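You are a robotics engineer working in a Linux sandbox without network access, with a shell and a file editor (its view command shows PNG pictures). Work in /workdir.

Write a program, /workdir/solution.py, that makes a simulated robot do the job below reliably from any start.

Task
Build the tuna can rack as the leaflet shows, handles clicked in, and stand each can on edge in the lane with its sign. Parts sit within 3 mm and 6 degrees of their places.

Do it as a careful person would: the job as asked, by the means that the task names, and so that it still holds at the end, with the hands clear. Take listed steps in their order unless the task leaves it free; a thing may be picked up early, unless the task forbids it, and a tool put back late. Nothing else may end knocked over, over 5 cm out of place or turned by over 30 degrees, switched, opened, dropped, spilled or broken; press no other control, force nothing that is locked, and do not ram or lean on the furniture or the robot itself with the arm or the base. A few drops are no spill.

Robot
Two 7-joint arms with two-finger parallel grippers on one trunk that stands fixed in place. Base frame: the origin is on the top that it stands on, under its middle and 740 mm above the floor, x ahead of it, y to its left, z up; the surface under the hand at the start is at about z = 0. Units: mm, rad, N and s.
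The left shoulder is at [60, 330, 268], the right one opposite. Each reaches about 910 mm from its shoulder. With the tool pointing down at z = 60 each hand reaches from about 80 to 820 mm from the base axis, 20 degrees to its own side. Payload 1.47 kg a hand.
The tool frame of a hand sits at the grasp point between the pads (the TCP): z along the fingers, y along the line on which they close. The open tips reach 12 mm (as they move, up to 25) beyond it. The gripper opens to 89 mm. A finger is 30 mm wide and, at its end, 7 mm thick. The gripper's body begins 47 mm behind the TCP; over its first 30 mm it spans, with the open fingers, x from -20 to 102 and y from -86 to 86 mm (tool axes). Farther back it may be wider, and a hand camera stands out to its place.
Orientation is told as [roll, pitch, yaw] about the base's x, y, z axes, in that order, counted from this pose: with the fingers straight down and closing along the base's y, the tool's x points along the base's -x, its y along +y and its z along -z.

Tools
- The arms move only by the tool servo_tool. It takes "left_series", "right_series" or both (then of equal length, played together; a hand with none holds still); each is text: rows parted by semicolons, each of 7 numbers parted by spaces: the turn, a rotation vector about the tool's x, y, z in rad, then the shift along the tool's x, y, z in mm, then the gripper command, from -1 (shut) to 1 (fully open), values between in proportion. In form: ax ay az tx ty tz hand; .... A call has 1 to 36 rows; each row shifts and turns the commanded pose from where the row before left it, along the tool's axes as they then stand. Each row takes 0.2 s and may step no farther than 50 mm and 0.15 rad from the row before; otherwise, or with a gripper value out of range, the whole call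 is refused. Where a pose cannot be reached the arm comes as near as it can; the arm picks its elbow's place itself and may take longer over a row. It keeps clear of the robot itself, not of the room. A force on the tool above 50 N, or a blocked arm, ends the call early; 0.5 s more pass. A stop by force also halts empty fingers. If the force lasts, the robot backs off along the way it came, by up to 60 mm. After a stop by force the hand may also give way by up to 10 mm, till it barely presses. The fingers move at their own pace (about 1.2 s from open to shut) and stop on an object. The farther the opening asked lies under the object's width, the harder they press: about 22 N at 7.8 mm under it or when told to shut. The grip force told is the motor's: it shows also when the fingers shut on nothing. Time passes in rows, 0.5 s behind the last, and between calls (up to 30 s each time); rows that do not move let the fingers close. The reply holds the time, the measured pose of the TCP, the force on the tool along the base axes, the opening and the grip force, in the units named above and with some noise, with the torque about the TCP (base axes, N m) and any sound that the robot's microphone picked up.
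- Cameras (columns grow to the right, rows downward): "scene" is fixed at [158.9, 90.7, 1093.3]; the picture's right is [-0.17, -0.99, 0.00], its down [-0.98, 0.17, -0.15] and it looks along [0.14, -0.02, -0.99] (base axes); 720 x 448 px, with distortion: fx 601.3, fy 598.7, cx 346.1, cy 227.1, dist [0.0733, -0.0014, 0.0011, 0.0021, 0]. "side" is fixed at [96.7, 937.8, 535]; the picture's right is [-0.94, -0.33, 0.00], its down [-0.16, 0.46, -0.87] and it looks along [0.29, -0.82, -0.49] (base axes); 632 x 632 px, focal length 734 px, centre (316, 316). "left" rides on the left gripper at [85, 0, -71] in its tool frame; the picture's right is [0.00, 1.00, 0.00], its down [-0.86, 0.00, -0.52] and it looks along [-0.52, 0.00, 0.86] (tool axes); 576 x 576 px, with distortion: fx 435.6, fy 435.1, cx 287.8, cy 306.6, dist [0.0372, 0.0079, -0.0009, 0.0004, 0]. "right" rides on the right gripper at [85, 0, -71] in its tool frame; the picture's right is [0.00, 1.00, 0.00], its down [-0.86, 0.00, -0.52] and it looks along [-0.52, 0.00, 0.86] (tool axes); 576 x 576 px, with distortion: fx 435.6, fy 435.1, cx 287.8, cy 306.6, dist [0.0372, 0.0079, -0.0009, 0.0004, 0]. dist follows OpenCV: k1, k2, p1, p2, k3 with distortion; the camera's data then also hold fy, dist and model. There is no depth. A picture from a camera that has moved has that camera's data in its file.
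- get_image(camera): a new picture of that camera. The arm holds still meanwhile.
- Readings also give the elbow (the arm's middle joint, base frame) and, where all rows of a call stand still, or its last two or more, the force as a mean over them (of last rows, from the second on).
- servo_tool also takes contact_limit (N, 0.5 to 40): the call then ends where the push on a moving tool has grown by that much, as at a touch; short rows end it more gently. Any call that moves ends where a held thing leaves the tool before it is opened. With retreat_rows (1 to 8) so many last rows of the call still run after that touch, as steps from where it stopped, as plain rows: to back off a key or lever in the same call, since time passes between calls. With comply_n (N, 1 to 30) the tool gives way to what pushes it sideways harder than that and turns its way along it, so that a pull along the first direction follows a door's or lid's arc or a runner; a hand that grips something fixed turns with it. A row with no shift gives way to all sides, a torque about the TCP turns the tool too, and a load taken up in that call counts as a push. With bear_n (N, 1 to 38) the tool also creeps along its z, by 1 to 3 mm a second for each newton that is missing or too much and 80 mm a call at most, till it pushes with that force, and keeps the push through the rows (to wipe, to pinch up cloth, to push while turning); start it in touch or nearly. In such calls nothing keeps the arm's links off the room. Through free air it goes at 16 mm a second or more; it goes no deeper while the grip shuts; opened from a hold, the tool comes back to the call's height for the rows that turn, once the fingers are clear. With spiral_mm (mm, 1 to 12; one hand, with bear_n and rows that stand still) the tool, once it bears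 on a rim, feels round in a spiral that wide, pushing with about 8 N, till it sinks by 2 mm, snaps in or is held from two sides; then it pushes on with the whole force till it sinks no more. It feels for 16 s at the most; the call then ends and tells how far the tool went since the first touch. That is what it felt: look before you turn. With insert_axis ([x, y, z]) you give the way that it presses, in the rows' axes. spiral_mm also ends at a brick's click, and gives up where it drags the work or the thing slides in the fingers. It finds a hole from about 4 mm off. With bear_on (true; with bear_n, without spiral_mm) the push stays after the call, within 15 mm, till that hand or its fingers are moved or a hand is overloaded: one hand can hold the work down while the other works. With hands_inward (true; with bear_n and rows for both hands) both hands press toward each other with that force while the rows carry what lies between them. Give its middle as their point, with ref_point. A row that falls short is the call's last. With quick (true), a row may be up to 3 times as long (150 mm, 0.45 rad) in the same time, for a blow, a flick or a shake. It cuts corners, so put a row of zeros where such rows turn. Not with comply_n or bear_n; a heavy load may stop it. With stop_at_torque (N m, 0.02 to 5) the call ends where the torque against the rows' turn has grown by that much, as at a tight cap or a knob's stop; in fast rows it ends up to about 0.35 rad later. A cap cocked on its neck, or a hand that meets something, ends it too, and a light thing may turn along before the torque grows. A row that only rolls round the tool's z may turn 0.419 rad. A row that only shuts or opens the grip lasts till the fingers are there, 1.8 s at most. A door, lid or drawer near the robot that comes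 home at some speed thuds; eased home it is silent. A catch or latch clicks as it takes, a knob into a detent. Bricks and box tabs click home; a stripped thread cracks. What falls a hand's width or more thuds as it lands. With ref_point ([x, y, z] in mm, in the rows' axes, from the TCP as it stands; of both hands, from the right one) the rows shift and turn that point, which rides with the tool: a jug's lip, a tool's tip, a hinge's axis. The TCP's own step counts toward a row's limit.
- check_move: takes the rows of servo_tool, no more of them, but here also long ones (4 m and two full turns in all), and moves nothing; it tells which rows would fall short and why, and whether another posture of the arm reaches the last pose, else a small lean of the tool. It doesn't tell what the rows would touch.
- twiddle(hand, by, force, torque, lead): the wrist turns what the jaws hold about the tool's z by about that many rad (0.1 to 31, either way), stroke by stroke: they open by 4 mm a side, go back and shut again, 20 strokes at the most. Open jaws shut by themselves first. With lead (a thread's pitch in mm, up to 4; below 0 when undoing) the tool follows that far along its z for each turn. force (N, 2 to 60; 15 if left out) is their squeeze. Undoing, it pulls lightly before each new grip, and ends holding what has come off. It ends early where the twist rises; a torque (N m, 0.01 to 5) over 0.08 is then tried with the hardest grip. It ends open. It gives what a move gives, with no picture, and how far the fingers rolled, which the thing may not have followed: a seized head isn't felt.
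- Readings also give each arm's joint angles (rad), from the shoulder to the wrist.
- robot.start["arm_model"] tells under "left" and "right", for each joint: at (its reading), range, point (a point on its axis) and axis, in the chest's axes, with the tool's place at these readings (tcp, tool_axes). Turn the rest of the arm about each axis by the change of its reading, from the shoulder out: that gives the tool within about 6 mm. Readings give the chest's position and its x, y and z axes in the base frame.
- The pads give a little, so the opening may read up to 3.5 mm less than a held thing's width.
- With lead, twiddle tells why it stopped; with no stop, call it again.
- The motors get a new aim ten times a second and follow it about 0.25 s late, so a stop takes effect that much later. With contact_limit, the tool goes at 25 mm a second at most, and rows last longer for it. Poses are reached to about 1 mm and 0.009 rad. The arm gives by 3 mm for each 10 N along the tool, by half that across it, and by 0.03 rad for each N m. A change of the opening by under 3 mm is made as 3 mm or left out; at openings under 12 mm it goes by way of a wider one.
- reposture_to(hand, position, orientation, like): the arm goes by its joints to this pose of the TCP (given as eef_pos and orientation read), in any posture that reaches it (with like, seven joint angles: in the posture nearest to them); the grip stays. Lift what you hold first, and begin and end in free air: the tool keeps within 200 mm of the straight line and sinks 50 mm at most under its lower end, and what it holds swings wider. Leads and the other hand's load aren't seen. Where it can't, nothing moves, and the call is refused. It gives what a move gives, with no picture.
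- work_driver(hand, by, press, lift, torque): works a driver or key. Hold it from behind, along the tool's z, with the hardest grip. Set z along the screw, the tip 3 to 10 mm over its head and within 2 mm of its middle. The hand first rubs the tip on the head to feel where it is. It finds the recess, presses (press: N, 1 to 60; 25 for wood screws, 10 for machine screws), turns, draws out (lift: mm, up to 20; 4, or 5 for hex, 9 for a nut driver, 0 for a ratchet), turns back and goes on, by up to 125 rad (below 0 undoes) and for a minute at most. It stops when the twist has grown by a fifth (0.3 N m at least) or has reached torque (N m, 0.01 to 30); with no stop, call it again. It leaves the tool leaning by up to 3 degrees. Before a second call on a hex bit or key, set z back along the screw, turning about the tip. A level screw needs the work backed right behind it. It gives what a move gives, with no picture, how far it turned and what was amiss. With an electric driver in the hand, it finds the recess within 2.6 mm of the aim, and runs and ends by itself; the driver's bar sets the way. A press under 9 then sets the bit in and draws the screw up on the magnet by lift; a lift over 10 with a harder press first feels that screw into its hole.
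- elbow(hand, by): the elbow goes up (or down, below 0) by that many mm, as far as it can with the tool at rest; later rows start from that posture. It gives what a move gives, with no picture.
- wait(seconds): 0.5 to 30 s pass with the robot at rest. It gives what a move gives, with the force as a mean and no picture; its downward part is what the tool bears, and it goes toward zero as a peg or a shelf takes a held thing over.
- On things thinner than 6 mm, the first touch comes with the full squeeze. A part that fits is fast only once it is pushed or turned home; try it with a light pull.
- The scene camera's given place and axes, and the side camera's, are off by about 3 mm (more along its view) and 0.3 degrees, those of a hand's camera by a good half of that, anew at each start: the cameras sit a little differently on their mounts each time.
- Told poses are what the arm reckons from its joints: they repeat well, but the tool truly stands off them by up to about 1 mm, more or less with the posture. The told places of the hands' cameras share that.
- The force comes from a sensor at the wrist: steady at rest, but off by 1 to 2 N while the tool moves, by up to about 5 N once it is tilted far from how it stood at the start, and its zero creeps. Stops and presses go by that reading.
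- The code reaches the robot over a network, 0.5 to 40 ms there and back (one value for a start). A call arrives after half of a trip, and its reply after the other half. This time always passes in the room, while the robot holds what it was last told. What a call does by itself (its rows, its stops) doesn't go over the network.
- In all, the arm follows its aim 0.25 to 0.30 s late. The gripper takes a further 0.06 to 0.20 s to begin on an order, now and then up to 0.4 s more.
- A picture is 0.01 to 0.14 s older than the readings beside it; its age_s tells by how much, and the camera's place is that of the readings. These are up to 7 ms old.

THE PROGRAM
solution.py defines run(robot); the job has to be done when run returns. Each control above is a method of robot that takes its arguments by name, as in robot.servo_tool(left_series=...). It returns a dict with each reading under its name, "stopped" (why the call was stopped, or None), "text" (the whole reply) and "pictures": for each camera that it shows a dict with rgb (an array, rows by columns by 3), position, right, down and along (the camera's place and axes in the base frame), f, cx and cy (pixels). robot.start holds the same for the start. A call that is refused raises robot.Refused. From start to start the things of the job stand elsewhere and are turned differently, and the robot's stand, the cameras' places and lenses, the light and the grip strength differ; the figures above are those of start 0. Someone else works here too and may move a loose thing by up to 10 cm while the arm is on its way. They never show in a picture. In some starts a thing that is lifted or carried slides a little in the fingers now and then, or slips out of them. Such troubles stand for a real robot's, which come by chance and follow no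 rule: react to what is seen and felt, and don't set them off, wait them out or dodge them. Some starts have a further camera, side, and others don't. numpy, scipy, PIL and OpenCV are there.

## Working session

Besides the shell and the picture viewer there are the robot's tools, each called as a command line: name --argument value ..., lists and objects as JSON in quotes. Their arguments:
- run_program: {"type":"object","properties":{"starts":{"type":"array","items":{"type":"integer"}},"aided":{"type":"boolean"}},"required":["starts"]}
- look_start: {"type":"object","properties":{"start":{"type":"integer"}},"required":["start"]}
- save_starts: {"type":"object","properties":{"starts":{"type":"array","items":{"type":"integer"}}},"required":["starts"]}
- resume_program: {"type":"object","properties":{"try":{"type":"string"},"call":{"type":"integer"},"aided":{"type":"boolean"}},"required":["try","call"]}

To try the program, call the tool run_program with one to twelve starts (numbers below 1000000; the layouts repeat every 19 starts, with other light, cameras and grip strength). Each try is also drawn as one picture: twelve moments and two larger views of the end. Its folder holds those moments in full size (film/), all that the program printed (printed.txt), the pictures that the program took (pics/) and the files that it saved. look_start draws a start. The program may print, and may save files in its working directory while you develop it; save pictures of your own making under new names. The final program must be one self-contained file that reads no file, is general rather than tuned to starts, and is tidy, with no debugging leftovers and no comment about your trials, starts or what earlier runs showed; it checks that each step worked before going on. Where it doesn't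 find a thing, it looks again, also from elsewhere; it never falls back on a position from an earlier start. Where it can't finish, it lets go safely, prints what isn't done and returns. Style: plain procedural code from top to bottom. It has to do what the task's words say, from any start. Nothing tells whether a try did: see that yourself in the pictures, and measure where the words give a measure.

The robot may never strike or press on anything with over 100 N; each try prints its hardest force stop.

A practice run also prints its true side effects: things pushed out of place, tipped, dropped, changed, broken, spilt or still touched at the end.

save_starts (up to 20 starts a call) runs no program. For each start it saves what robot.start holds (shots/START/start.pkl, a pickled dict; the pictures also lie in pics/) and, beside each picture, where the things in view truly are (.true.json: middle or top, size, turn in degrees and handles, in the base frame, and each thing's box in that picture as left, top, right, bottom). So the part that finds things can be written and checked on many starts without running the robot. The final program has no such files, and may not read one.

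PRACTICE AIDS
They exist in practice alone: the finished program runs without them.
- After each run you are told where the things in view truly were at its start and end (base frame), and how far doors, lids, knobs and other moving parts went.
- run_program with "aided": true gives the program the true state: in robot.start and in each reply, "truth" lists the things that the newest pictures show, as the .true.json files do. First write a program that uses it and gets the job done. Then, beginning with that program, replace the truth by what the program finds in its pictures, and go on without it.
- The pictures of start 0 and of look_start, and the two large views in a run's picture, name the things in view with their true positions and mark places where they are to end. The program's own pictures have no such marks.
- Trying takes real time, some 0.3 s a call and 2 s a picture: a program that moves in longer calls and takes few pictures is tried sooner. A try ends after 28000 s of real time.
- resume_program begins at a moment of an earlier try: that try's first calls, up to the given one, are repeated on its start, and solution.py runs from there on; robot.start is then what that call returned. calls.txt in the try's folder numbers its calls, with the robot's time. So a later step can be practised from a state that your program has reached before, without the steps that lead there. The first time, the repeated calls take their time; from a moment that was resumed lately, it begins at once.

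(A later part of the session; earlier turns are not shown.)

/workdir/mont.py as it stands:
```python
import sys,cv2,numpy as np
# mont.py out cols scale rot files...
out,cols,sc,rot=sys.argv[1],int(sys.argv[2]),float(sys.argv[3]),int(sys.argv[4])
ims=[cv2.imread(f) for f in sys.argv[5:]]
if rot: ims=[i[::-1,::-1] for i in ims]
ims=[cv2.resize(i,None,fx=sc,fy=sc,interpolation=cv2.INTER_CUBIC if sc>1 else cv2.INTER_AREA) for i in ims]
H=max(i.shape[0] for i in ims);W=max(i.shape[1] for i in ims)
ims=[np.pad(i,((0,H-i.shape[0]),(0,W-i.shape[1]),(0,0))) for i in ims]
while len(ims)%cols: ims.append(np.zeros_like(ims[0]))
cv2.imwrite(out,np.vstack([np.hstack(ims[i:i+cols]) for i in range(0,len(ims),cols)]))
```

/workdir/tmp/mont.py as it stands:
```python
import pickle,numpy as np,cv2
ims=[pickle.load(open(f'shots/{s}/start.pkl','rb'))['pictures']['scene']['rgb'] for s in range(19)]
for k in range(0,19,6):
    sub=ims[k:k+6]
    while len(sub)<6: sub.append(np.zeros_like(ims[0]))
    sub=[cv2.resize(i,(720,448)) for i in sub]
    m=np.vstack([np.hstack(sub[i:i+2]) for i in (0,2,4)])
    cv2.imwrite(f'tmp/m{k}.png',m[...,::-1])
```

```bash
cd /workdir; awk '/^PICK 2/,0' runs/013_start23/log.txt | cut -c1-175 | head -75
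```

```text
PICK 2 panel None
   t88.6 l [318.0 136.4 170.2 | -2 0 1423] off [0.1 0.3 0.2 | -2 0 0] F -0.2 0.5 0.0 T -0.06 -0.01 0.0 w 14.0 0.1   
   t91.2 l rp [435.6 470.7 170.0 | 0 0 -3141] [-0.367, -0.155, 0.01, 2.388, 0.003, 0.908, -0.363]  w 14.0 
   t93.3 l [436.1 470.8 105.4 | 2 3 3140] off [-0.5 -0.1 0.4 | 2 3 -2] F -0.5 0.0 0.0 T 0.0 -0.08 0.0 w 14.0 0.0   
  look v011 left pick panel
  sight panel [413.8 469.7 10.2 | -1 -0 3141] moved [0.8 1.0 0.2 | -1 -0 -1] share 0.72 truth-est -1.2 -0.3 -0.2 yaw 0.0 tilt 0
   t94.8 l [419.4 469.4 85.0 | 2 3 3140] off [-0.6 0.3 0.0 | 2 3 -1] F -0.2 0.4 0.5 T -0.06 -0.03 0.0 w 24.0 0.1   
   t95.5 l [419.5 469.4 85.0 | 2 3 3140] off [-0.7 0.3 0.0 | 2 3 -1] F 0.0 0.4 0.6 T -0.06 -0.01 0.0 w 24.0 0.0   
   t97.2 l [418.8 469.4 53.8 | 2 1 3140] off [-0.0 0.3 -0.2 | 2 1 -1] F -0.5 0.2 0.2 T -0.04 -0.08 0.01 w 24.0 0.1 {'contact_limit': 6}  
   t98.6 l [418.8 469.4 53.7 | 2 1 3138] off [-0.0 0.3 -0.3 | 2 1 -3] F -0.4 0.1 0.1 T 0.0 -0.04 0.01 w 6.0 27.1   
   t99.5 l [419.3 469.5 73.7 | 2 1 3138] off [-0.5 0.2 -0.3 | 2 1 -3] F -0.3 0.2 -0.4 T -0.03 -0.04 0.0 w 6.0 27.2   
   t100.7 l [418.8 469.7 169.6 | 2 1 3140] off [-0.0 -0.0 -0.4 | 2 1 -1] F -0.3 0.0 -0.5 T 0.01 -0.04 0.01 w 6.0 27.3   
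   t102.6 l rp [263.0 143.7 170.0 | 0 0 1424] [0.737, -0.632, 0.005, 2.768, 0.003, 1.005, -0.979]  w 6.0 
   t104.0 l [262.7 144.4 104.1 | 2 -2 1426] off [0.6 0.4 0.4 | 2 -2 2] F -0.4 0.3 -0.1 T -0.05 -0.07 0.01 w 6.0 27.0   
  look v012 left put panel
  held panel [4.6 0.4 -43.8 | -0 1 -2] moved [-0.5 0.4 -0.1 | -0 1 -2] share 0.29 truth-est -1.0 -0.2 -5.3 yaw 0.4 tilt 1
  base [292.6 155.6 14.5 | 3 2 2993] moved [-0.0 1.0 0.2 | 2 4 -2] share 0.80 truth-est -0.3 -0.5 -0.5 yaw -0.5 tilt 0
   t104.8 l [263.3 143.3 104.1 | 2 -2 1426] off [0.1 0.1 0.4 | 2 -2 2] F -0.5 0.5 0.0 T -0.08 -0.07 0.0 w 6.0 27.3   
  INSERT panel
   t107.0 l  rel [2.2 0.1 15.0 | -2 -32 4] off [0.4 0.2 -0.1 | -2 4 4] F -0.4 0.3 0.0 T -0.04 -0.06 0.01 w 6.0 27.3 {'contact_limit': 15}  
   t108.5 l  rel [1.8 -0.4 7.3 | -2 -32 2] off [-0.0 -0.3 0.2 | -2 4 2] F -0.1 -0.3 -0.3 T 0.01 -0.05 -0.07 w 6.0 27.1 {'contact_limit': 4}  
   t109.7 l  rel [-0.9 -0.4 7.1 | -2 -32 4] off [0.5 -0.3 0.0 | -2 4 4] F 0.1 2.9 0.8 T -0.03 -0.04 0.01 w 6.0 27.3   
   t112.2 l  rel [-1.2 -0.6 5.2 | -2 -8 2] off [-0.5 -0.5 2.6 | -2 -8 2] F -2.0 2.4 6.0 T 0.22 -0.04 0.03 w 6.0 27.2 {'contact_limit': 10}  
   t113.5 l  rel [-1.2 -0.7 5.2 | -2 -8 2] off [-0.1 -0.6 -0.0 | -2 -8 2] F -0.8 0.8 1.0 T -0.08 -0.02 0.01 w 6.0 27.0 {'contact_limit': 8} TOUCH {'stopped in row 4 (left hand
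   t114.2 l  rel [-1.0 -0.3 8.9 | -5 1 2] off [0.5 -0.1 -0.2 | -5 1 2] F -0.1 0.4 -0.2 T -0.04 -0.01 0.0 w 6.0 26.8   
   t115.0 l  rel [2.0 0.4 14.6 | -1 -30 2] off [0.2 -0.1 -0.5 | -1 6 2] F -0.3 0.3 -0.7 T -0.03 -0.04 0.0 w 6.0 27.1 {'contact_limit': 15}  
   t116.5 l  rel [1.9 -0.5 10.5 | -1 -32 2] off [0.1 -1.0 -0.0 | -1 4 2] F -0.4 0.7 0.5 T 0.03 -0.07 0.01 w 6.0 27.0 {'contact_limit': 4} TOUCH {'stopped in row 5 (left hand)'
   t117.3 l  rel [1.9 0.0 14.6 | -0 -30 2] off [0.4 -0.5 0.1 | -0 6 2] F -0.3 0.3 -0.2 T -0.04 -0.05 0.0 w 6.0 26.5   
   t118.0 l  rel [1.8 -0.5 15.5 | -1 -30 2] off [0.1 0.0 0.4 | -1 6 2] F -0.7 -0.1 -0.3 T 0.01 -0.11 0.0 w 6.0 27.2 {'contact_limit': 15}  
   t118.9 l  rel [2.4 -1.1 14.4 | -0 -33 -0] off [0.6 -0.6 -0.0 | -0 3 -0] F -1.1 0.3 -0.3 T 0.04 -0.03 -0.05 w 6.0 27.2 {'contact_limit': 4} TOUCH {'stopped in row 2 (left ha
   t119.7 l  rel [2.3 -1.3 19.0 | -2 -31 2] off [0.7 -0.7 0.6 | -2 5 2] F -0.1 0.0 -0.4 T -0.01 -0.01 0.0 w 6.0 27.1   
   t120.4 l  rel [2.0 -0.1 15.7 | -0 -31 2] off [0.3 -0.1 0.6 | -0 5 2] F -0.6 0.1 -0.2 T -0.01 -0.08 0.0 w 6.0 27.5 {'contact_limit': 15}  
   t122.2 l  rel [1.9 -0.5 9.9 | -0 -39 2] off [-0.2 -0.5 0.0 | -0 -3 2] F -0.8 0.5 0.1 T -0.04 -0.1 -0.01 w 6.0 26.9 {'contact_limit': 4} TOUCH {'stopped in row 5 (left hand)
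   t122.9 l  rel [1.9 -0.4 13.7 | -0 -39 4] off [-0.1 -0.4 -0.2 | -0 -3 4] F -0.5 0.3 -0.7 T -0.04 -0.07 0.0 w 6.0 27.4   
   t123.6 l  rel [2.3 0.2 14.6 | -4 -37 5] off [0.3 -0.7 -0.5 | -4 -1 5] F 0.8 0.1 -0.1 T -0.08 -0.06 0.08 w 6.0 26.9 {'contact_limit': 15}  
   t125.2 l  rel [1.8 -0.0 9.8 | -2 -41 2] off [-0.4 -1.0 0.0 | -2 -5 2] F 0.3 -0.1 0.2 T 0.08 -0.06 0.0 w 6.0 26.8 {'contact_limit': 4} TOUCH {'stopped in row 5 (left hand)':
   t126.0 l  rel [1.9 0.2 13.4 | -2 -39 4] off [-0.1 -0.7 -0.4 | -2 -3 4] F 0.1 0.4 -0.4 T -0.03 -0.07 0.01 w 6.0 27.3   
   t126.9 l  rel [2.0 -1.2 14.8 | 2 -36 -3] off [-0.0 -0.2 -0.3 | 2 -0 -3] F -2.5 -0.9 -0.2 T 0.02 0.0 -0.17 w 6.0 27.1 {'contact_limit': 15}  
   t128.4 l  rel [1.8 -0.8 10.2 | -0 -34 2] off [-0.1 0.2 0.0 | -0 2 2] F -1.2 0.5 0.6 T 0.05 -0.05 0.04 w 6.0 26.8 {'contact_limit': 4} TOUCH {'stopped in row 5 (left hand)':
   t129.2 l  rel [1.9 -0.9 14.2 | -2 -32 -0] off [0.3 0.2 -0.0 | -2 4 -0] F -0.3 0.3 -0.6 T -0.04 -0.05 0.0 w 6.0 26.7   
   t129.9 l  rel [1.8 1.2 15.6 | -2 -30 2] off [0.1 -0.3 0.5 | -2 6 2] F -0.2 -0.1 0.4 T -0.08 -0.09 0.03 w 6.0 26.9 {'contact_limit': 15}  
   t131.0 l  rel [1.7 0.9 15.4 | 3 -34 -2] off [-0.2 -0.8 0.0 | 3 2 -2] F -0.4 0.2 -0.1 T -0.03 -0.06 0.01 w 6.0 27.3 {'contact_limit': 4} TOUCH {'stopped in row 3 (left hand)
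   t131.7 l  rel [1.6 1.4 18.8 | 4 -32 -2] off [-0.0 -0.3 -0.6 | 4 4 -2] F -0.3 0.1 -0.2 T -0.02 -0.04 0.0 w 6.0 27.4   
   t132.6 l  rel [1.7 -2.2 15.0 | -2 -34 -3] off [-0.2 -0.5 -0.1 | -2 2 -3] F -1.1 -0.4 0.5 T -0.08 -0.01 -0.05 w 6.0 27.4 {'contact_limit': 15}  
   t133.7 l  rel [1.7 -1.7 13.9 | -0 -36 -3] off [-0.2 -0.1 0.0 | -0 -0 -3] F -0.8 0.7 -0.5 T -0.05 0.05 -0.04 w 6.0 27.5 {'contact_limit': 4} TOUCH {'stopped in row 3 (left h
   t134.4 l  rel [1.6 -1.9 18.2 | -3 -36 -2] off [-0.2 -0.2 0.3 | -3 -0 -2] F -0.4 0.2 -0.1 T -0.02 -0.06 0.0 w 6.0 27.5   
  -> False
   t135.6 l [264.8 143.2 170.1 | 0 1 1421] off [-0.0 0.2 0.1 | 0 1 -3] F -0.1 -0.1 0.1 T 0.01 0.0 -0.01 w 6.0 27.6   
   t136.3 l rp [263.3 143.4 170.0 | 0 0 1424] [0.728, -0.632, 0.012, 2.77, 0.009, 1.004, -0.988]  w 6.0 
   t137.7 l [263.5 144.2 103.9 | 0 0 1421] off [0.9 -0.1 0.1 | 0 0 -3] F -0.5 0.0 -0.1 T 0.0 -0.07 0.01 w 6.0 26.8   
  look v013 left put panel
  held panel [3.7 0.5 -44.0 | -0 0 -3] moved [-0.9 0.2 -0.2 | -0 -0 -1] share 0.37 truth-est 0.2 -0.5 -4.9 yaw -0.3 tilt 1
  base [292.3 153.6 14.4 | 3 3 3001] moved [0.0 2.0 -0.1 | -0 0 8] share 0.79 truth-est -0.6 -0.5 -0.4 yaw 0.1 tilt 0
   t138.5 l [264.1 142.0 104.1 | 0 0 1429] off [0.2 -0.6 0.3 | 0 0 -3] F -0.2 -0.1 -0.3 T 0.01 -0.02 0.0 w 6.0 27.1   
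  INSERT panel
   t140.7 l  rel [2.2 0.2 15.1 | 1 -35 -3] off [0.3 0.2 -0.0 | 1 1 -3] F -0.5 0.3 -0.1 T -0.01 -0.09 -0.01 w 6.0 27.6 {'contact_limit': 15}  
   t142.3 l  rel [1.6 -0.3 10.2 | 2 -36 -3] off [-0.4 -0.4 0.0 | 2 0 -3] F -0.3 -1.1 0.1 T -0.01 -0.06 -0.03 w 6.0 27.0 {'contact_limit': 4} TOUCH {'stopped in row 4 (left han
   t143.0 l  rel [2.3 -0.0 12.9 | 2 -39 -1] off [0.3 -0.1 -1.3 | 2 -3 -1] F -0.5 0.0 -0.3 T 0.02 -0.12 0.01 w 6.0 27.2   
   t143.7 l  rel [2.1 0.1 14.2 | 2 -39 -2] off [0.0 -0.5 -0.9 | 2 -3 -2] F -0.8 0.0 -0.4 T 0.0 -0.11 0.0 w 6.0 27.6 {'contact_limit': 15}  
   t145.2 l  rel [1.8 0.0 9.7 | 2 -39 -2] off [-0.2 -0.6 0.0 | 2 -3 -2] F -0.5 -0.5 -0.2 T -0.01 -0.06 -0.01 w 6.0 27.4 {'contact_limit': 4} TOUCH {'stopped in row 4 (left han
   t146.0 l  rel [2.2 0.4 13.5 | 2 -39 -1] off [0.3 -0.2 -0.2 | 2 -3 -1] F 0.0 0.0 -0.5 T 0.01 -0.03 0.01 w 6.0 27.5   
   t146.7 l  rel [2.5 -0.5 14.5 | 4 -39 -2] off [0.4 -0.2 -0.6 | 4 -3 -2] F -0.6 0.1 -0.5 T 0.05 0.03 -0.05 w 6.0 27.3 {'contact_limit': 15}  
   t148.4 l  rel [1.1 -0.3 7.3 | 2 -36 -3] off [-0.8 0.2 0.0 | 2 0 -3] F -0.4 0.1 0.7 T -0.01 -0.01 -0.02 w 6.0 27.3 {'contact_limit': 4} TOUCH {'stopped in row 4 (left hand)'
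   t149.1 l  rel [1.4 -0.5 11.5 | 2 -38 -3] off [-0.5 -0.0 0.2 | 2 -2 -3] F -0.4 0.2 -0.3 T -0.03 -0.04 -0.01 w 6.0 27.4   
   t149.8 l  rel [2.0 0.0 15.2 | 2 -38 -1] off [-0.0 -0.0 0.1 | 2 -2 -1] F -0.4 0.2 -0.6 T -0.04 -0.07 -0.01 w 6.0 26.9 {'contact_limit': 15}  
   t151.6 l  rel [1.7 -0.3 6.8 | 2 -37 -2] off [-0.3 -0.4 0.0 | 2 -1 -2] F -0.5 0.0 -0.1 T -0.03 -0.06 0.0 w 6.0 27.6 {'contact_limit': 4} TOUCH {'stopped in row 4 (left hand)
   t152.3 l  rel [1.6 -0.2 11.6 | 2 -38 -2] off [-0.2 -0.3 0.8 | 2 -2 -2] F -0.3 0.3 -0.3 T -0.05 -0.05 0.0 w 6.0 27.6   
   t153.1 l  rel [2.3 1.0 15.0 | 2 -38 -2] off [0.2 -0.1 -0.1 | 2 -2 -2] F -0.1 0.2 -0.7 T -0.02 -0.01 0.0 w 6.0 27.3 {'contact_limit': 15}  
   t154.6 l  rel [1.5 0.2 7.3 | -0 -38 -2] off [-0.6 -0.8 0.2 | -0 -2 -2] F 1.3 -0.9 0.4 T -0.04 -0.1 -0.03 w 6.0 26.8 {'contact_limit': 4}  
   t155.7 l  rel [-0.9 1.3 7.2 | 4 -38 -1] off [0.3 0.2 0.1 | 4 -2 -1] F 1.5 2.7 1.4 T -0.03 -0.01 0.08 w 6.0 26.7   
   t158.8 l  rel [-1.5 0.6 4.8 | 2 -11 3] off [-0.0 -0.4 -0.0 | 2 8 3] F -0.5 0.0 0.9 T 0.01 -0.06 0.01 w 6.0 27.0 {'contact_limit': 10} TOUCH {'stopped in row 10 (left hand)'
   t159.5 l  rel [-1.5 0.7 8.2 | -2 -4 3] off [0.3 -0.2 -0.6 | -2 15 3] F -0.7 0.6 -0.5 T -0.02 -0.1 -0.01 w 6.0 27.3   
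   t160.5 l  rel [1.3 -1.6 15.6 | -2 -21 3] off [0.0 -0.5 0.6 | -2 15 3] F -0.4 0.3 -0.2 T -0.04 -0.06 0.0 w 6.0 27.0 {'contact_limit': 15}  
   t161.6 l  rel [0.8 -1.8 13.4 | -0 -19 1] off [-0.4 -0.8 0.0 | -0 17 1] F -0.5 0.3 0.5 T -0.08 -0.01 -0.03 w 6.0 27.0 {'contact_limit': 4} TOUCH {'stopped in row 3 (left han
   t162.3 l  rel [1.2 -1.7 18.1 | -2 -21 1] off [0.1 -0.6 0.7 | -2 15 1] F -0.2 0.1 -0.5 T -0.01 -0.03 -0.01 w 6.0 27.3   
```

```bash
cd /workdir; awk '/^PICK 6/,/^PICK 7/' runs/013_start20/log.txt | cut -c1-195 | head -75
```

```text
PICK 6 handle dark
  found handle dark [404.2 299.9 11.5 | 0 0 -3] [294.1 300.1 11.5 | 0 0 -4]
   t221.7 l [378.6 124.8 170.5 | 1 -1 -1571] off [0.1 -0.7 0.5 | 1 -1 -4] F 0.1 -0.7 0.2 T 0.11 0.03 0.0 w 14.0 0.1   
   t224.8 l rp [404.2 299.9 170.0 | 0 0 3139] [0.091, -0.346, -0.002, 2.564, -0.005, 0.925, 0.086]  w 14.0 
   t226.2 l [404.1 299.7 123.4 | -3 -2 3136] off [0.1 0.2 0.0 | -3 -2 -3] F -0.3 -0.1 0.1 T 0.03 -0.02 0.0 w 14.0 0.1   
  look v019 left pick handle
  sight handle [404.0 299.8 11.4 | 0 0 3139] moved [0.2 0.1 -0.1 | 0 0 1] share 0.54 
   t227.6 l [403.6 299.6 103.4 | -3 -2 3136] off [0.4 0.2 0.0 | -3 -2 -3] F -0.1 -0.5 -0.1 T 0.08 0.0 0.0 w 30.0 0.1   
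   t228.3 l [403.7 299.6 103.5 | -3 -2 3136] off [0.3 0.2 0.1 | -3 -2 -3] F -0.1 -0.5 0.1 T 0.08 -0.01 0.0 w 30.0 0.1   
   t230.1 l [403.5 299.2 72.2 | -3 -2 3136] off [0.5 0.6 -0.3 | -3 -2 -3] F 0.2 -0.3 -0.2 T 0.06 0.04 0.0 w 30.0 0.0 {'contact_limit': 6}  
   t231.5 l [403.5 299.2 72.1 | -3 -2 3136] off [0.5 0.6 -0.4 | -3 -2 -3] F 0.0 -0.1 -0.1 T 0.02 0.01 0.01 w 11.9 23.8   
   t232.4 l [403.9 299.6 92.5 | -3 -2 3136] off [0.1 0.2 0.0 | -3 -2 -3] F 0.0 0.1 -0.3 T -0.01 0.01 0.0 w 11.9 23.7   
   t233.4 l [403.9 299.7 169.7 | -3 -4 3136] off [0.1 0.1 -0.3 | -3 -4 -3] F -0.3 -0.4 -0.1 T 0.06 -0.03 -0.01 w 11.9 23.9   
   t234.6 l rp [303.0 228.1 170.0 | 0 0 -3138] [0.386, -0.689, 0.012, 2.803, 0.007, 1.031, 0.396]  w 11.6 
   t235.9 l [302.5 228.0 122.1 | -2 -2 -3136] off [0.5 0.1 -0.5 | -2 -2 2] F -0.1 -0.1 -0.1 T 0.03 -0.01 0.0 w 11.6 24.2   
  look v020 left put handle
  held handle [-0.7 0.1 -60.4 | -2 -0 -1] moved [-0.0 0.1 0.2 | -2 -0 -1] share 0.49 
  base [292.2 117.2 13.8 | 5 2 -1570] moved [-0.2 -0.1 0.1 | 0 3 -2] share 0.66 truth-est 0.2 0.8 0.2 yaw -0.1 tilt 0
   t236.8 l [303.7 228.1 122.3 | -2 -2 -3136] off [-0.3 0.3 -0.3 | -2 -2 4] F -0.2 -0.1 -0.2 T 0.02 -0.02 0.0 w 11.6 23.9   
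  INSERT handle
   t239.2 l  rel [0.7 -0.6 13.2 | -5 -2 4] off [0.5 -0.3 0.2 | -5 -2 4] F -0.1 0.4 0.2 T -0.06 -0.01 0.01 w 11.6 24.0 {'contact_limit': 15}  
   t241.6 l  rel [0.1 -0.1 0.7 | -4 -2 4] off [-0.1 0.1 -0.0 | -4 -2 4] F -0.4 0.1 0.7 T 0.01 -0.02 0.0 w 11.6 24.0 {'contact_limit': 5} TOUCH {'stopped in row 9 (left hand)': "the force on the t
   t242.8 l  rel [-0.0 -0.0 0.7 | -4 -2 4] off [-0.2 0.2 -0.0 | -4 -2 4] F 0.0 0.1 0.4 T -0.02 0.02 0.0 w 11.6 23.8 {'contact_limit': 10} TOUCH {'stopped in row 3 (left hand)': "the force on the 
   t244.2 l  rel [0.6 -0.2 -0.6 | -4 -2 4] off [0.4 0.0 0.0 | -4 -2 4] F -1.3 0.7 -1.5 T -0.04 -0.01 0.0 w 11.6 23.5 {'contact_limit': 15} TOUCH {'heard': 'snap', 'stopped in row 4 (left hand)': 
   t245.7 l  rel [0.5 -0.1 -0.6 | -4 -2 4] off [0.3 0.1 0.0 | -4 -2 4] F -1.8 0.7 1.0 T 0.03 0.07 -0.01 w 11.6 23.4 {'contact_limit': 20} TOUCH {'stopped in row 5 (left hand)': "the force on the 
   t247.4 l  rel [0.6 -0.2 -0.6 | -4 -2 4] off [0.4 0.0 0.0 | -4 -2 4] F -1.4 0.6 0.6 T -0.04 0.02 0.01 w 11.6 23.8 {'contact_limit': 25} TOUCH {'stopped in row 6 (left hand)': "the force on the 
   t249.2 l  rel [0.1 -0.1 -0.9 | -4 -0 4] off [0.1 0.1 -0.0 | -4 -0 4] F -2.0 1.1 1.5 T -0.01 -0.11 -0.02 w 11.6 24.2 {'contact_limit': 30} TOUCH {'stopped in row 6 (left hand)': "the force on t
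   t251.9 l  rel [-3.6 0.3 -8.9 | -2 9 4] off [-3.1 0.4 12.0 | -2 9 4] F -7.8 8.9 30.7 T 0.13 0.0 -0.05 w 11.6 23.6 {'contact_limit': 35}  
   t253.5 l  rel [-3.6 0.3 -8.9 | -2 9 4] off [-3.1 0.4 7.0 | -2 9 4] F -2.1 5.7 16.1 T 0.15 -0.05 -0.03 w 11.6 23.7 {'contact_limit': 6}  
  -> True
   t255.8 l [306.3 228.1 56.5 | 0 9 -3136] off [-2.9 0.3 7.0 | -2 9 4] F -0.3 -0.5 0.2 T 0.08 -0.04 0.01 w 19.2 0.1   
   t257.0 l [303.1 228.3 79.5 | 0 0 -3136] off [0.3 0.2 -0.0 | -2 -0 4] F 0.0 0.2 0.1 T -0.02 0.01 0.0 w 19.7 0.0   
STATE 7 after call 177
PICK 7 handle dark
```

```bash
cd /workdir; grep -E "^PICK|held |  base |->|heard|STOP" runs/013_start21/log.txt | cut -c1-175 | head -60; echo; grep -E "^PICK|held |->|heard|STOP|found|sight" runs/013_start26/log.txt | cut -c1-175 | head -70
```

```text
PICK 0 panel None
  base [243.9 85.0 16.6 | -1 -1 -1509] moved [1.0 -0.1 2.6 | -1 -1 -8] share 0.82 truth-est -1.9 2.2 -2.6 yaw 0.5 tilt 0
  base [268.0 86.5 16.4 | 0 0 1632] moved [-1.5 0.1 2.4 | 0 0 -9] share 0.59 truth-est 1.9 21.9 -2.5 yaw 0.5 tilt 0
  base [240.5 140.0 16.4 | -0 -2 -1510] moved [0.1 0.5 2.4 | -0 -2 -9] share 0.53 truth-est 53.2 2.2 -2.5 yaw 0.5 tilt 0
  base [247.3 30.1 16.5 | 0 -1 -1509] moved [-0.2 -0.7 2.5 | 0 -1 -8] share 0.56 truth-est -56.8 2.2 -2.4 yaw 0.5 tilt 0
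  base [264.8 31.2 16.4 | 0 1 1633] moved [-0.7 1.3 2.4 | 0 1 -8] share 0.42 truth-est 56.8 15.3 -2.4 yaw 0.4 tilt 0
  base [307.5 88.9 16.5 | 2 0 1632] moved [-0.9 2.6 2.5 | 2 0 -9] share 0.41 truth-est 1.9 61.5 -2.6 yaw 0.5 tilt 0
  base [241.2 130.6 16.8 | -1 2 -1510] moved [1.3 -0.9 2.8 | -1 2 -9] share 0.30 truth-est 43.8 2.2 -2.7 yaw 0.5 tilt 0
  base [258.0 141.0 16.4 | 1 2 1632] moved [-0.8 2.1 2.4 | 1 2 -8] share 0.39 truth-est -53.2 15.3 -2.5 yaw 0.5 tilt 0
  base [243.2 87.0 16.7 | -3 1 -1510] moved [-2.0 -0.6 2.7 | -3 1 -0] share 0.82 truth-est 0.2 2.9 -2.7 yaw 0.5 tilt 0
  base [247.6 84.5 16.7 | 2 1 -1509] moved [0.7 3.6 2.7 | 2 1 0] share 0.80 truth-est -2.6 -1.4 -2.7 yaw 0.5 tilt 0
  base [247.1 89.8 16.8 | -1 4 -1509] moved [-4.6 3.4 2.8 | -1 4 0] share 0.83 truth-est 2.8 -1.2 -2.8 yaw 0.5 tilt 0
  held panel [4.8 0.5 -43.6 | -1 1 -3] moved [0.1 0.5 0.2 | -1 1 -3] share 0.46 truth-est 0.5 -0.4 -0.9 yaw -0.3 tilt 0
  base [246.0 86.8 14.0 | -1 2 -1510] moved [0.3 -0.0 -0.1 | -0 1 -0] share 0.83 truth-est -0.1 0.1 -0.0 yaw 0.5 tilt 0
  -> True
PICK 1 panel None
  held panel [4.9 0.8 -44.0 | -1 -1 -2] moved [0.3 0.8 -0.2 | -1 -1 -2] share 0.51 truth-est 0.6 -0.4 0.1 yaw 0.6 tilt 0
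  base [246.6 87.0 13.9 | -2 3 -1511] moved [-0.1 0.7 -0.2 | -1 1 -2] share 0.72 truth-est -0.1 -0.6 0.1 yaw -0.4 tilt 0
  -> True
PICK 2 panel None
  held panel [4.8 0.5 -44.3 | -1 0 -1] moved [-0.2 0.5 -0.1 | -1 0 -1] share 0.44 truth-est 0.0 -0.8 -0.5 yaw -0.1 tilt 0
  base [247.8 87.4 14.3 | 0 5 -1513] moved [-0.3 1.2 0.4 | 2 1 -2] share 0.74 truth-est -0.6 -0.8 -0.3 yaw -0.3 tilt 0
  -> True
PICK 3 panel None
  held panel [5.4 -0.2 -43.1 | 1 2 1] moved [0.8 -0.2 0.4 | 1 2 1] share 0.51 truth-est -0.7 0.4 -0.2 yaw -0.4 tilt 0
  base [248.8 87.7 14.3 | -3 3 -1512] moved [-0.3 1.0 0.0 | -3 -2 1] share 0.64 truth-est -0.3 -0.8 -0.3 yaw 0.6 tilt 0
  -> True
PICK 4 rail None
  held rail [7.2 -0.2 -38.0 | 0 -0 -1] moved [-0.1 -0.2 -0.0 | 0 -0 -1] share 0.40 truth-est -1.2 0.4 1.0 yaw 0.6 tilt 0
  base [247.5 86.9 14.1 | 1 -0 -1519] moved [0.8 -1.3 -0.2 | 4 -3 -7] share 0.72 truth-est -0.2 -0.5 -0.1 yaw 0.1 tilt 0
  -> True
PICK 5 rail None
  held rail [6.6 -0.2 -37.8 | 0 -0 -0] moved [0.0 -0.2 -0.1 | 0 -0 -0] share 0.50 truth-est -0.2 0.7 -0.6 yaw 0.0 tilt 0
  base [247.5 87.0 14.8 | 1 -1 -1518] moved [-0.1 -0.0 0.7 | -1 -1 2] share 0.64 truth-est -0.1 -0.5 -0.8 yaw -0.0 tilt 0
  -> True
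PICK 6 handle dark
  held handle [-0.8 0.2 -62.1 | -11 -1 -0] moved [-0.4 0.2 -1.4 | -11 -1 -0] share 0.29 
  base [247.0 87.3 13.7 | 2 10 -1519] moved [-0.3 -0.5 -1.1 | 1 11 -1] share 0.56 truth-est 0.3 0.0 0.3 yaw 0.0 tilt 0
   t284.2 l  rel [-0.4 -0.1 1.4 | -2 3 -2] off [-0.2 0.0 0.0 | -2 3 -2] F -0.2 -0.9 -2.0 T 0.02 -0.18 0.06 w 12.0 28.1 {'contact_limit': 15} TOUCH {'heard': 'snap', 'stopped i
  -> True
PICK 7 handle dark
  held handle [-2.3 0.0 -60.4 | 2 -1 -4] moved [-1.4 0.0 0.3 | 2 -1 -4] share 0.26 
  base [247.3 89.3 13.7 | 13 10 -1526] moved [-2.0 0.4 0.0 | 11 -1 -7] share 0.48 truth-est 0.3 -1.4 0.3 yaw 0.4 tilt 0
  base [246.7 88.9 14.9 | -12 3 -1518] moved [0.3 -0.2 0.9 | -12 3 18] share 0.55 truth-est -0.1 -0.6 -0.9 yaw -0.0 tilt 0
  base [271.6 90.3 14.4 | 2 -5 1624] moved [-0.9 -0.6 0.4 | 2 -5 18] share 0.47 truth-est -0.0 25.6 -0.5 yaw -0.1 tilt 0
  base [244.5 124.6 17.0 | -14 -6 -1518] moved [2.6 -0.6 3.0 | -14 -6 -17] share 0.32 truth-est 35.6 -0.3 -3.2 yaw 0.0 tilt 0
  base [245.0 66.0 12.6 | 1 -2 -1569] moved [1.3 0.0 -1.4 | 1 -2 2] share 0.21 truth-est -23.0 1.0 1.4 yaw 2.9 tilt 0
  base [268.2 65.6 12.8 | 6 -6 1570] moved [-1.6 0.8 -1.2 | 6 -6 -1] share 0.18 truth-est 23.3 22.2 0.9 yaw 3.0 tilt 0
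  base [249.2 33.2 17.2 | -15 -3 -1520] moved [-1.9 2.2 3.2 | -15 -3 51] share 0.36 truth-est -55.9 -0.2 -3.1 yaw 0.1 tilt 0
  base [268.7 124.1 11.2 | 3 -4 1572] moved [0.8 0.3 -2.8 | 3 -4 2] share 0.19 truth-est -35.1 22.7 2.9 yaw 2.9 tilt 0
  base [263.6 125.7 14.3 | 5 10 1624] moved [-1.7 -2.6 0.3 | 5 10 -17] share 0.25 truth-est -35.6 19.5 -0.7 yaw -0.0 tilt 0
  base [246.7 89.4 14.1 | 6 4 -1519] moved [-0.2 -0.3 0.1 | 6 4 17] share 0.63 truth-est 0.4 -0.8 -0.0 yaw 0.0 tilt 0
  base [270.6 90.7 13.9 | -8 -4 1622] moved [-0.6 0.4 -0.1 | -8 -4 16] share 0.45 truth-est -0.4 24.7 0.3 yaw 0.1 tilt 0
  base [244.8 124.9 14.0 | 3 6 -1519] moved [0.3 -0.2 0.0 | 3 6 -18] share 0.32 truth-est 36.0 -0.7 0.2 yaw 0.0 tilt 0
  base [243.9 144.3 14.6 | 7 2 -1518] moved [-3.0 -1.1 0.6 | 7 2 53] share 0.43 truth-est 55.3 -0.9 -0.4 yaw -0.0 tilt 0
  base [269.3 128.6 15.6 | 2 -4 1582] moved [1.4 -0.4 1.6 | 2 -4 12] share 0.18 truth-est -39.4 23.8 -1.5 yaw 2.3 tilt 0
  base [247.9 69.7 15.5 | 9 -1 -1519] moved [1.6 0.9 1.5 | 9 -1 17] share 0.34 truth-est -19.4 -1.0 -1.4 yaw 0.0 tilt 0
  base [243.8 182.2 14.9 | 1 -3 -1546] moved [1.0 -1.2 0.9 | 1 -3 25] share 0.20 truth-est 93.2 -0.1 -1.2 yaw 1.6 tilt 0
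  base [242.0 179.6 14.7 | 5 1 -1518] moved [-4.4 -0.8 0.7 | 5 1 18] share 0.29 truth-est 90.7 -0.8 -0.6 yaw -0.0 tilt 0
  held handle [-4.4 0.2 -59.8 | 16 -5 -7] moved [-2.0 0.2 0.6 | 14 -4 -3] share 0.23 

PICK 0 panel None
  found panel None [349.0 412.6 10.0 | 0 0 52] [351.3 367.5 10.0 | 0 0 54] [346.5 457.5 10.0 | 0 0 54] [344.1 502.5 10.0 | 0 0 54]
  sight panel [348.7 412.4 10.3 | -0 -0 -3089] moved [0.3 0.2 0.3 | -0 -0 1] share 0.72 truth-est 0.7 -0.7 -0.3 yaw -0.0 tilt 0
  held panel [5.2 -0.6 -43.8 | 1 0 2] moved [0.9 -0.6 -0.1 | 1 0 2] share 0.46 truth-est -0.2 0.7 0.2 yaw 0.5 tilt 0
  -> True
PICK 1 panel None
  sight panel [351.3 367.6 10.4 | 0 -1 -3089] moved [0.1 -0.0 0.4 | 0 -1 -1] share 0.71 truth-est 0.3 -0.5 -0.4 yaw -0.0 tilt 0
  held panel [5.2 -0.5 -43.8 | 0 1 1] moved [0.3 -0.5 0.0 | 0 1 1] share 0.49 truth-est 0.4 0.7 -0.1 yaw 0.4 tilt 0
  -> True
PICK 2 panel None
  sight panel [346.2 457.1 10.2 | 0 -0 -3088] moved [0.3 0.4 0.2 | 0 -0 -0] share 0.72 truth-est 0.2 -0.9 -0.2 yaw -0.1 tilt 0
  held panel [5.2 -0.7 -43.9 | 0 1 1] moved [0.4 -0.7 0.0 | 0 1 1] share 0.47 truth-est 0.1 0.2 0.6 yaw 0.1 tilt 0
  -> True
PICK 3 panel None
  sight panel [344.0 502.2 10.2 | 0 -0 -3089] moved [0.1 0.2 0.2 | 0 -0 -1] share 0.70 truth-est 1.0 -0.8 -0.2 yaw -0.0 tilt 0
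  held panel [5.3 -0.4 -43.6 | 1 0 -0] moved [1.0 -0.4 -0.1 | 1 0 -0] share 0.50 truth-est 0.1 0.4 -0.0 yaw 0.2 tilt 0
  -> True
PICK 4 rail None
  found rail None [178.4 413.3 10.0 | 0 0 1624] [223.4 415.8 10.0 | 0 0 1624]
  sight rail [178.5 412.6 10.3 | -1 -1 -1518] moved [0.7 0.0 0.3 | -1 -1 -1] share 0.64 truth-est -1.4 -0.4 -0.3 yaw -0.0 tilt 0
  held rail [7.1 -0.5 -37.9 | 0 0 -1] moved [-0.1 -0.5 0.1 | 0 0 -1] share 0.57 truth-est -0.1 0.1 -0.1 yaw 0.5 tilt 0
  -> True
PICK 5 rail None
  sight rail [223.6 415.1 10.2 | -1 -1 -1518] moved [0.7 0.2 0.2 | -1 -1 -1] share 0.61 truth-est -0.9 -0.6 -0.2 yaw -0.0 tilt 0
  held rail [7.1 0.5 -37.3 | -0 1 -2] moved [-0.3 0.5 0.3 | -0 1 -2] share 0.37 truth-est -0.7 -0.9 -0.4 yaw 0.3 tilt 0
  -> True
PICK 6 handle dark
  found handle dark [395.4 294.8 11.5 | 0 0 56] [285.2 288.8 11.5 | 0 0 55]
  sight handle [395.1 294.7 11.3 | 0 0 -3087] moved [0.4 0.1 -0.2 | 0 0 -1] share 0.52 
  held handle [-0.7 -0.2 -59.7 | 10 -5 4] moved [-0.7 -0.2 1.0 | 10 -5 4] share 0.31 
  held handle [-1.1 -0.4 -59.6 | 1 -8 8] moved [-0.4 -0.1 0.2 | -9 -3 3] share 0.38 
  held handle [-1.1 -0.4 -59.8 | -1 -11 9] moved [-0.0 -0.1 -0.2 | -2 -2 1] share 0.43 
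   t258.6 l  rel [0.1 0.5 -0.1 | -3 -4 -1] off [-0.1 -0.1 0.0 | -3 -4 -1] F 0.3 0.0 -1.7 T 0.01 -0.02 0.0 w 11.6 27.4 {'contact_limit': 15} TOUCH {'heard': 'snap', 'stopped in
  -> True
PICK 7 handle dark
  sight handle [285.3 288.9 11.0 | -0 0 -3089] moved [-0.1 -0.1 -0.5 | -0 0 -3] share 0.57 
  held handle [-1.6 -0.2 -60.1 | 10 -6 3] moved [-1.0 -0.2 0.6 | 10 -6 3] share 0.33 
   t308.3 l  rel [-1.4 -0.1 0.7 | 3 -4 4] off [-0.0 -0.2 0.0 | 2 -4 4] F -0.6 1.0 -0.8 T -0.03 0.08 0.01 w 11.6 27.8 {'contact_limit': 15} TOUCH {'heard': 'snap', 'stopped in 
  -> True
PICK 8 sign blue
  found sign blue [222.7 -187.2 10.0 | 0 0 1589]
  sight sign [219.0 -186.6 10.0 | -0 -0 1542] moved [0.7 3.7 -0.0 | -0 -0 -47] share 0.52 truth-est -1.4 -1.1 0.0 yaw 1.7 tilt 0
  held sign [-0.7 -0.7 -41.0 | 0 -1 1] moved [-1.1 -0.7 -0.1 | 0 -1 1] share 0.73 truth-est -1.7 -0.5 0.3 yaw -0.0 tilt 0
  -> False
  held sign [-0.6 -0.7 -41.1 | 0 -1 1] moved [0.1 -0.1 -0.1 | 0 0 0] share 0.72 truth-est -2.2 -0.9 -0.1 yaw -0.2 tilt 0
  -> False
  held sign [-0.2 -0.6 -41.2 | 0 0 1] moved [0.4 0.1 -0.1 | -0 1 -0] share 0.71 truth-est -2.4 -0.7 0.4 yaw -0.2 tilt 1
  -> False
  held sign [-0.5 -0.5 -41.4 | 0 0 1] moved [-0.2 0.1 -0.2 | -0 0 -0] share 0.72 truth-est -2.6 -0.5 0.8 yaw -0.3 tilt 0
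  -> False
```

```bash
cd /workdir; awk '/^PICK 3/,/^PICK 5/' runs/013_start21/log.txt | cut -c1-150 | grep -v " rp "| sed -n '9,48p'; python3 mont.py tmp/m.png 2 0.9 0 runs/013_start21/film/04* runs/013_start21/film/05* runs/013_start21/film/06* runs/013_start21/film/11*; ls runs/013_start21/film
```

```text
   t124.4 l [369.7 509.6 53.5 | 2 -2 -3140] off [0.3 0.0 -0.5 | 2 -2 4] F 0.3 -0.1 -0.2 T 0.01 0.03 0.0 w 6.0 27.1   
   t125.4 l [369.3 509.5 74.0 | 2 -2 -3140] off [0.7 0.1 0.0 | 2 -2 4] F 0.2 0.1 -0.3 T -0.03 0.04 0.0 w 6.0 27.7   
   t126.5 l [369.3 509.7 169.6 | 2 -2 -3140] off [0.7 -0.1 -0.4 | 2 -2 4] F -0.1 -0.1 -0.8 T 0.0 -0.02 0.0 w 6.0 27.6   
   t130.6 l [259.2 5.5 103.3 | 2 0 59] off [-0.7 0.3 -0.2 | 2 0 1] F 0.2 -0.1 -0.3 T 0.0 0.03 0.01 w 6.0 26.8   
  look v014 left put panel
  held panel [5.4 -0.2 -43.1 | 1 2 1] moved [0.8 -0.2 0.4 | 1 2 1] share 0.51 truth-est -0.7 0.4 -0.2 yaw -0.4 tilt 0
  base [248.8 87.7 14.3 | -3 3 -1512] moved [-0.3 1.0 0.0 | -3 -2 1] share 0.64 truth-est -0.3 -0.8 -0.3 yaw 0.6 tilt 0
   t131.4 l [260.4 5.9 103.4 | 2 0 59] off [0.3 -0.1 -0.1 | 2 0 1] F 0.2 0.0 -0.5 T -0.01 0.02 0.01 w 6.0 26.6   
  INSERT panel
   t133.6 l  rel [2.0 -0.1 15.2 | -3 -40 1] off [-0.1 -0.0 0.1 | -3 -4 1] F -0.1 0.0 -0.4 T -0.02 -0.01 0.0 w 6.0 27.0 {'contact_limit': 15}  
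   t134.9 l  rel [1.5 -0.3 7.0 | -3 -40 0] off [-0.6 -0.2 -0.1 | -3 -4 0] F 0.1 -0.4 -0.5 T 0.06 0.03 0.01 w 6.0 27.3 {'contact_limit': 4}  
   t136.1 l  rel [-1.1 -0.2 7.2 | -3 -41 -1] off [-0.1 -0.0 0.1 | -3 -5 -1] F 2.1 0.2 0.7 T 0.05 0.03 -0.03 w 6.0 26.7   
   t138.7 l  rel [-0.8 -0.3 3.0 | -3 2 -4] off [0.3 -0.1 0.5 | -3 2 -4] F -0.8 -0.4 -0.1 T 0.02 0.0 -0.01 w 6.0 27.4 {'contact_limit': 10}  
   t140.2 l  rel [-0.9 -0.3 0.7 | -2 2 -2] off [-0.1 -0.2 -0.0 | -2 2 -2] F -0.5 0.5 0.6 T -0.02 0.02 -0.02 w 6.0 27.2 {'contact_limit': 8} TOUCH {'st
  -> True
   t141.2 l [259.3 5.7 49.7 | -3 0 56] off [-0.1 -0.2 -0.1 | -2 2 -2] F 0.2 0.1 0.1 T -0.03 0.04 0.0 w 13.9 0.1   
   t142.4 l [259.3 5.7 80.3 | -5 0 56] off [-0.0 -0.3 0.5 | -4 2 -2] F 0.0 -0.3 0.0 T 0.03 -0.01 -0.01 w 13.9 0.1   
STATE 4 after call 102
PICK 4 rail None
  found rail None [194.4 430.7 10.0 | 0 0 1570]
   t146.4 l [259.7 6.0 200.2 | -7 -2 56] off [0.4 0.0 0.2 | -7 -2 -2] F 0.3 0.0 0.1 T -0.03 0.04 0.0 w 13.9 0.1   
   t152.0 l [194.2 462.7 98.9 | 3 0 -1574] off [-0.0 -0.3 -0.1 | 3 0 -2] F 0.1 -0.1 -0.1 T -0.01 0.0 0.0 w 13.9 0.0   
  look v015 left pick rail
  sight rail [195.3 430.1 9.6 | -1 1 -1573] moved [0.6 0.8 -0.4 | -1 1 -2] share 0.58 truth-est 0.0 -0.3 0.4 yaw 0.2 tilt 0
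   t153.5 l [195.3 437.1 79.2 | 3 0 -1574] off [-0.0 -0.0 0.2 | 3 0 -1] F -0.1 -0.2 0.0 T 0.02 -0.02 -0.01 w 24.0 0.0   
   t154.3 l [195.3 437.1 79.3 | 3 0 -1574] off [-0.0 -0.0 0.3 | 3 0 -1] F 0.1 0.1 -0.1 T -0.02 0.02 -0.01 w 24.0 0.0   
   t156.1 l [195.3 437.4 48.1 | 3 0 -1574] off [-0.3 -0.0 0.1 | 3 0 -1] F 0.0 0.0 -0.2 T -0.01 0.01 0.01 w 24.0 0.0 {'contact_limit': 6}  
   t157.3 l [195.2 437.4 48.0 | 3 0 -1574] off [-0.3 -0.1 0.0 | 3 0 -1] F 0.0 0.1 0.0 T -0.01 0.03 0.01 w 6.0 27.4   
   t158.2 l [194.9 437.2 68.5 | 3 0 -1574] off [-0.1 -0.4 0.5 | 3 0 -1] F 0.1 -0.1 -0.9 T 0.01 0.01 0.0 w 6.0 27.1   
   t159.4 l [195.1 436.8 200.0 | 3 0 -1574] off [0.3 -0.2 0.0 | 3 0 -1] F 0.1 0.0 -0.6 T 0.0 0.01 -0.01 w 6.0 26.2   
   t167.2 l [186.5 77.1 98.0 | 2 4 1631] off [0.5 0.4 -0.0 | 2 4 2] F 0.1 -0.1 -0.7 T -0.01 0.01 0.0 w 6.0 27.6   
  look v016 left put rail
  held rail [7.2 -0.2 -38.0 | 0 -0 -1] moved [-0.1 -0.2 -0.0 | 0 -0 -1] share 0.40 truth-est -1.2 0.4 1.0 yaw 0.6 tilt 0
  base [247.5 86.9 14.1 | 1 -0 -1519] moved [0.8 -1.3 -0.2 | 4 -3 -7] share 0.72 truth-est -0.2 -0.5 -0.1 yaw 0.1 tilt 0
   t168.1 l [185.5 76.9 98.4 | 2 4 1621] off [0.5 -0.3 0.4 | 2 4 -2] F 0.0 -0.2 -0.4 T 0.02 -0.02 0.0 w 6.0 27.8   
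  INSERT rail
   t169.0 l  rel [0.1 0.7 34.9 | 2 2 -2] off [0.2 0.6 -0.1 | 2 2 -2] F 0.0 0.3 -0.6 T -0.05 0.0 0.0 w 6.0 27.4 {'contact_limit': 15}  
   t172.2 l  rel [-0.3 -0.2 5.6 | 0 -3 -2] off [-0.4 -0.1 -0.0 | 0 -3 -2] F -0.3 0.0 0.2 T -0.06 -0.05 0.0 w 6.0 27.4 {'contact_limit': 10} TOUCH {'st
   t173.9 l  rel [1.3 0.3 35.1 | 0 -5 -2] off [0.1 0.3 0.1 | 0 -5 -2] F -0.1 0.0 -0.7 T -0.01 0.0 0.0 w 6.0 27.4 {'contact_limit': 15}  
   t177.1 l  rel [1.2 -0.2 4.3 | 2 3 -3] off [0.4 -0.2 -0.0 | 2 3 -3] F -0.7 0.1 0.2 T -0.06 -0.03 -0.03 w 6.0 27.1 {'contact_limit': 10} TOUCH {'stop
00_0s.png
01_25s.png
02_46s.png
03_68s.png
04_91s.png
05_108s.png
06_136s.png
07_164s.png
08_208s.png
09_265s.png
10_312s.png
11_376s.png
```

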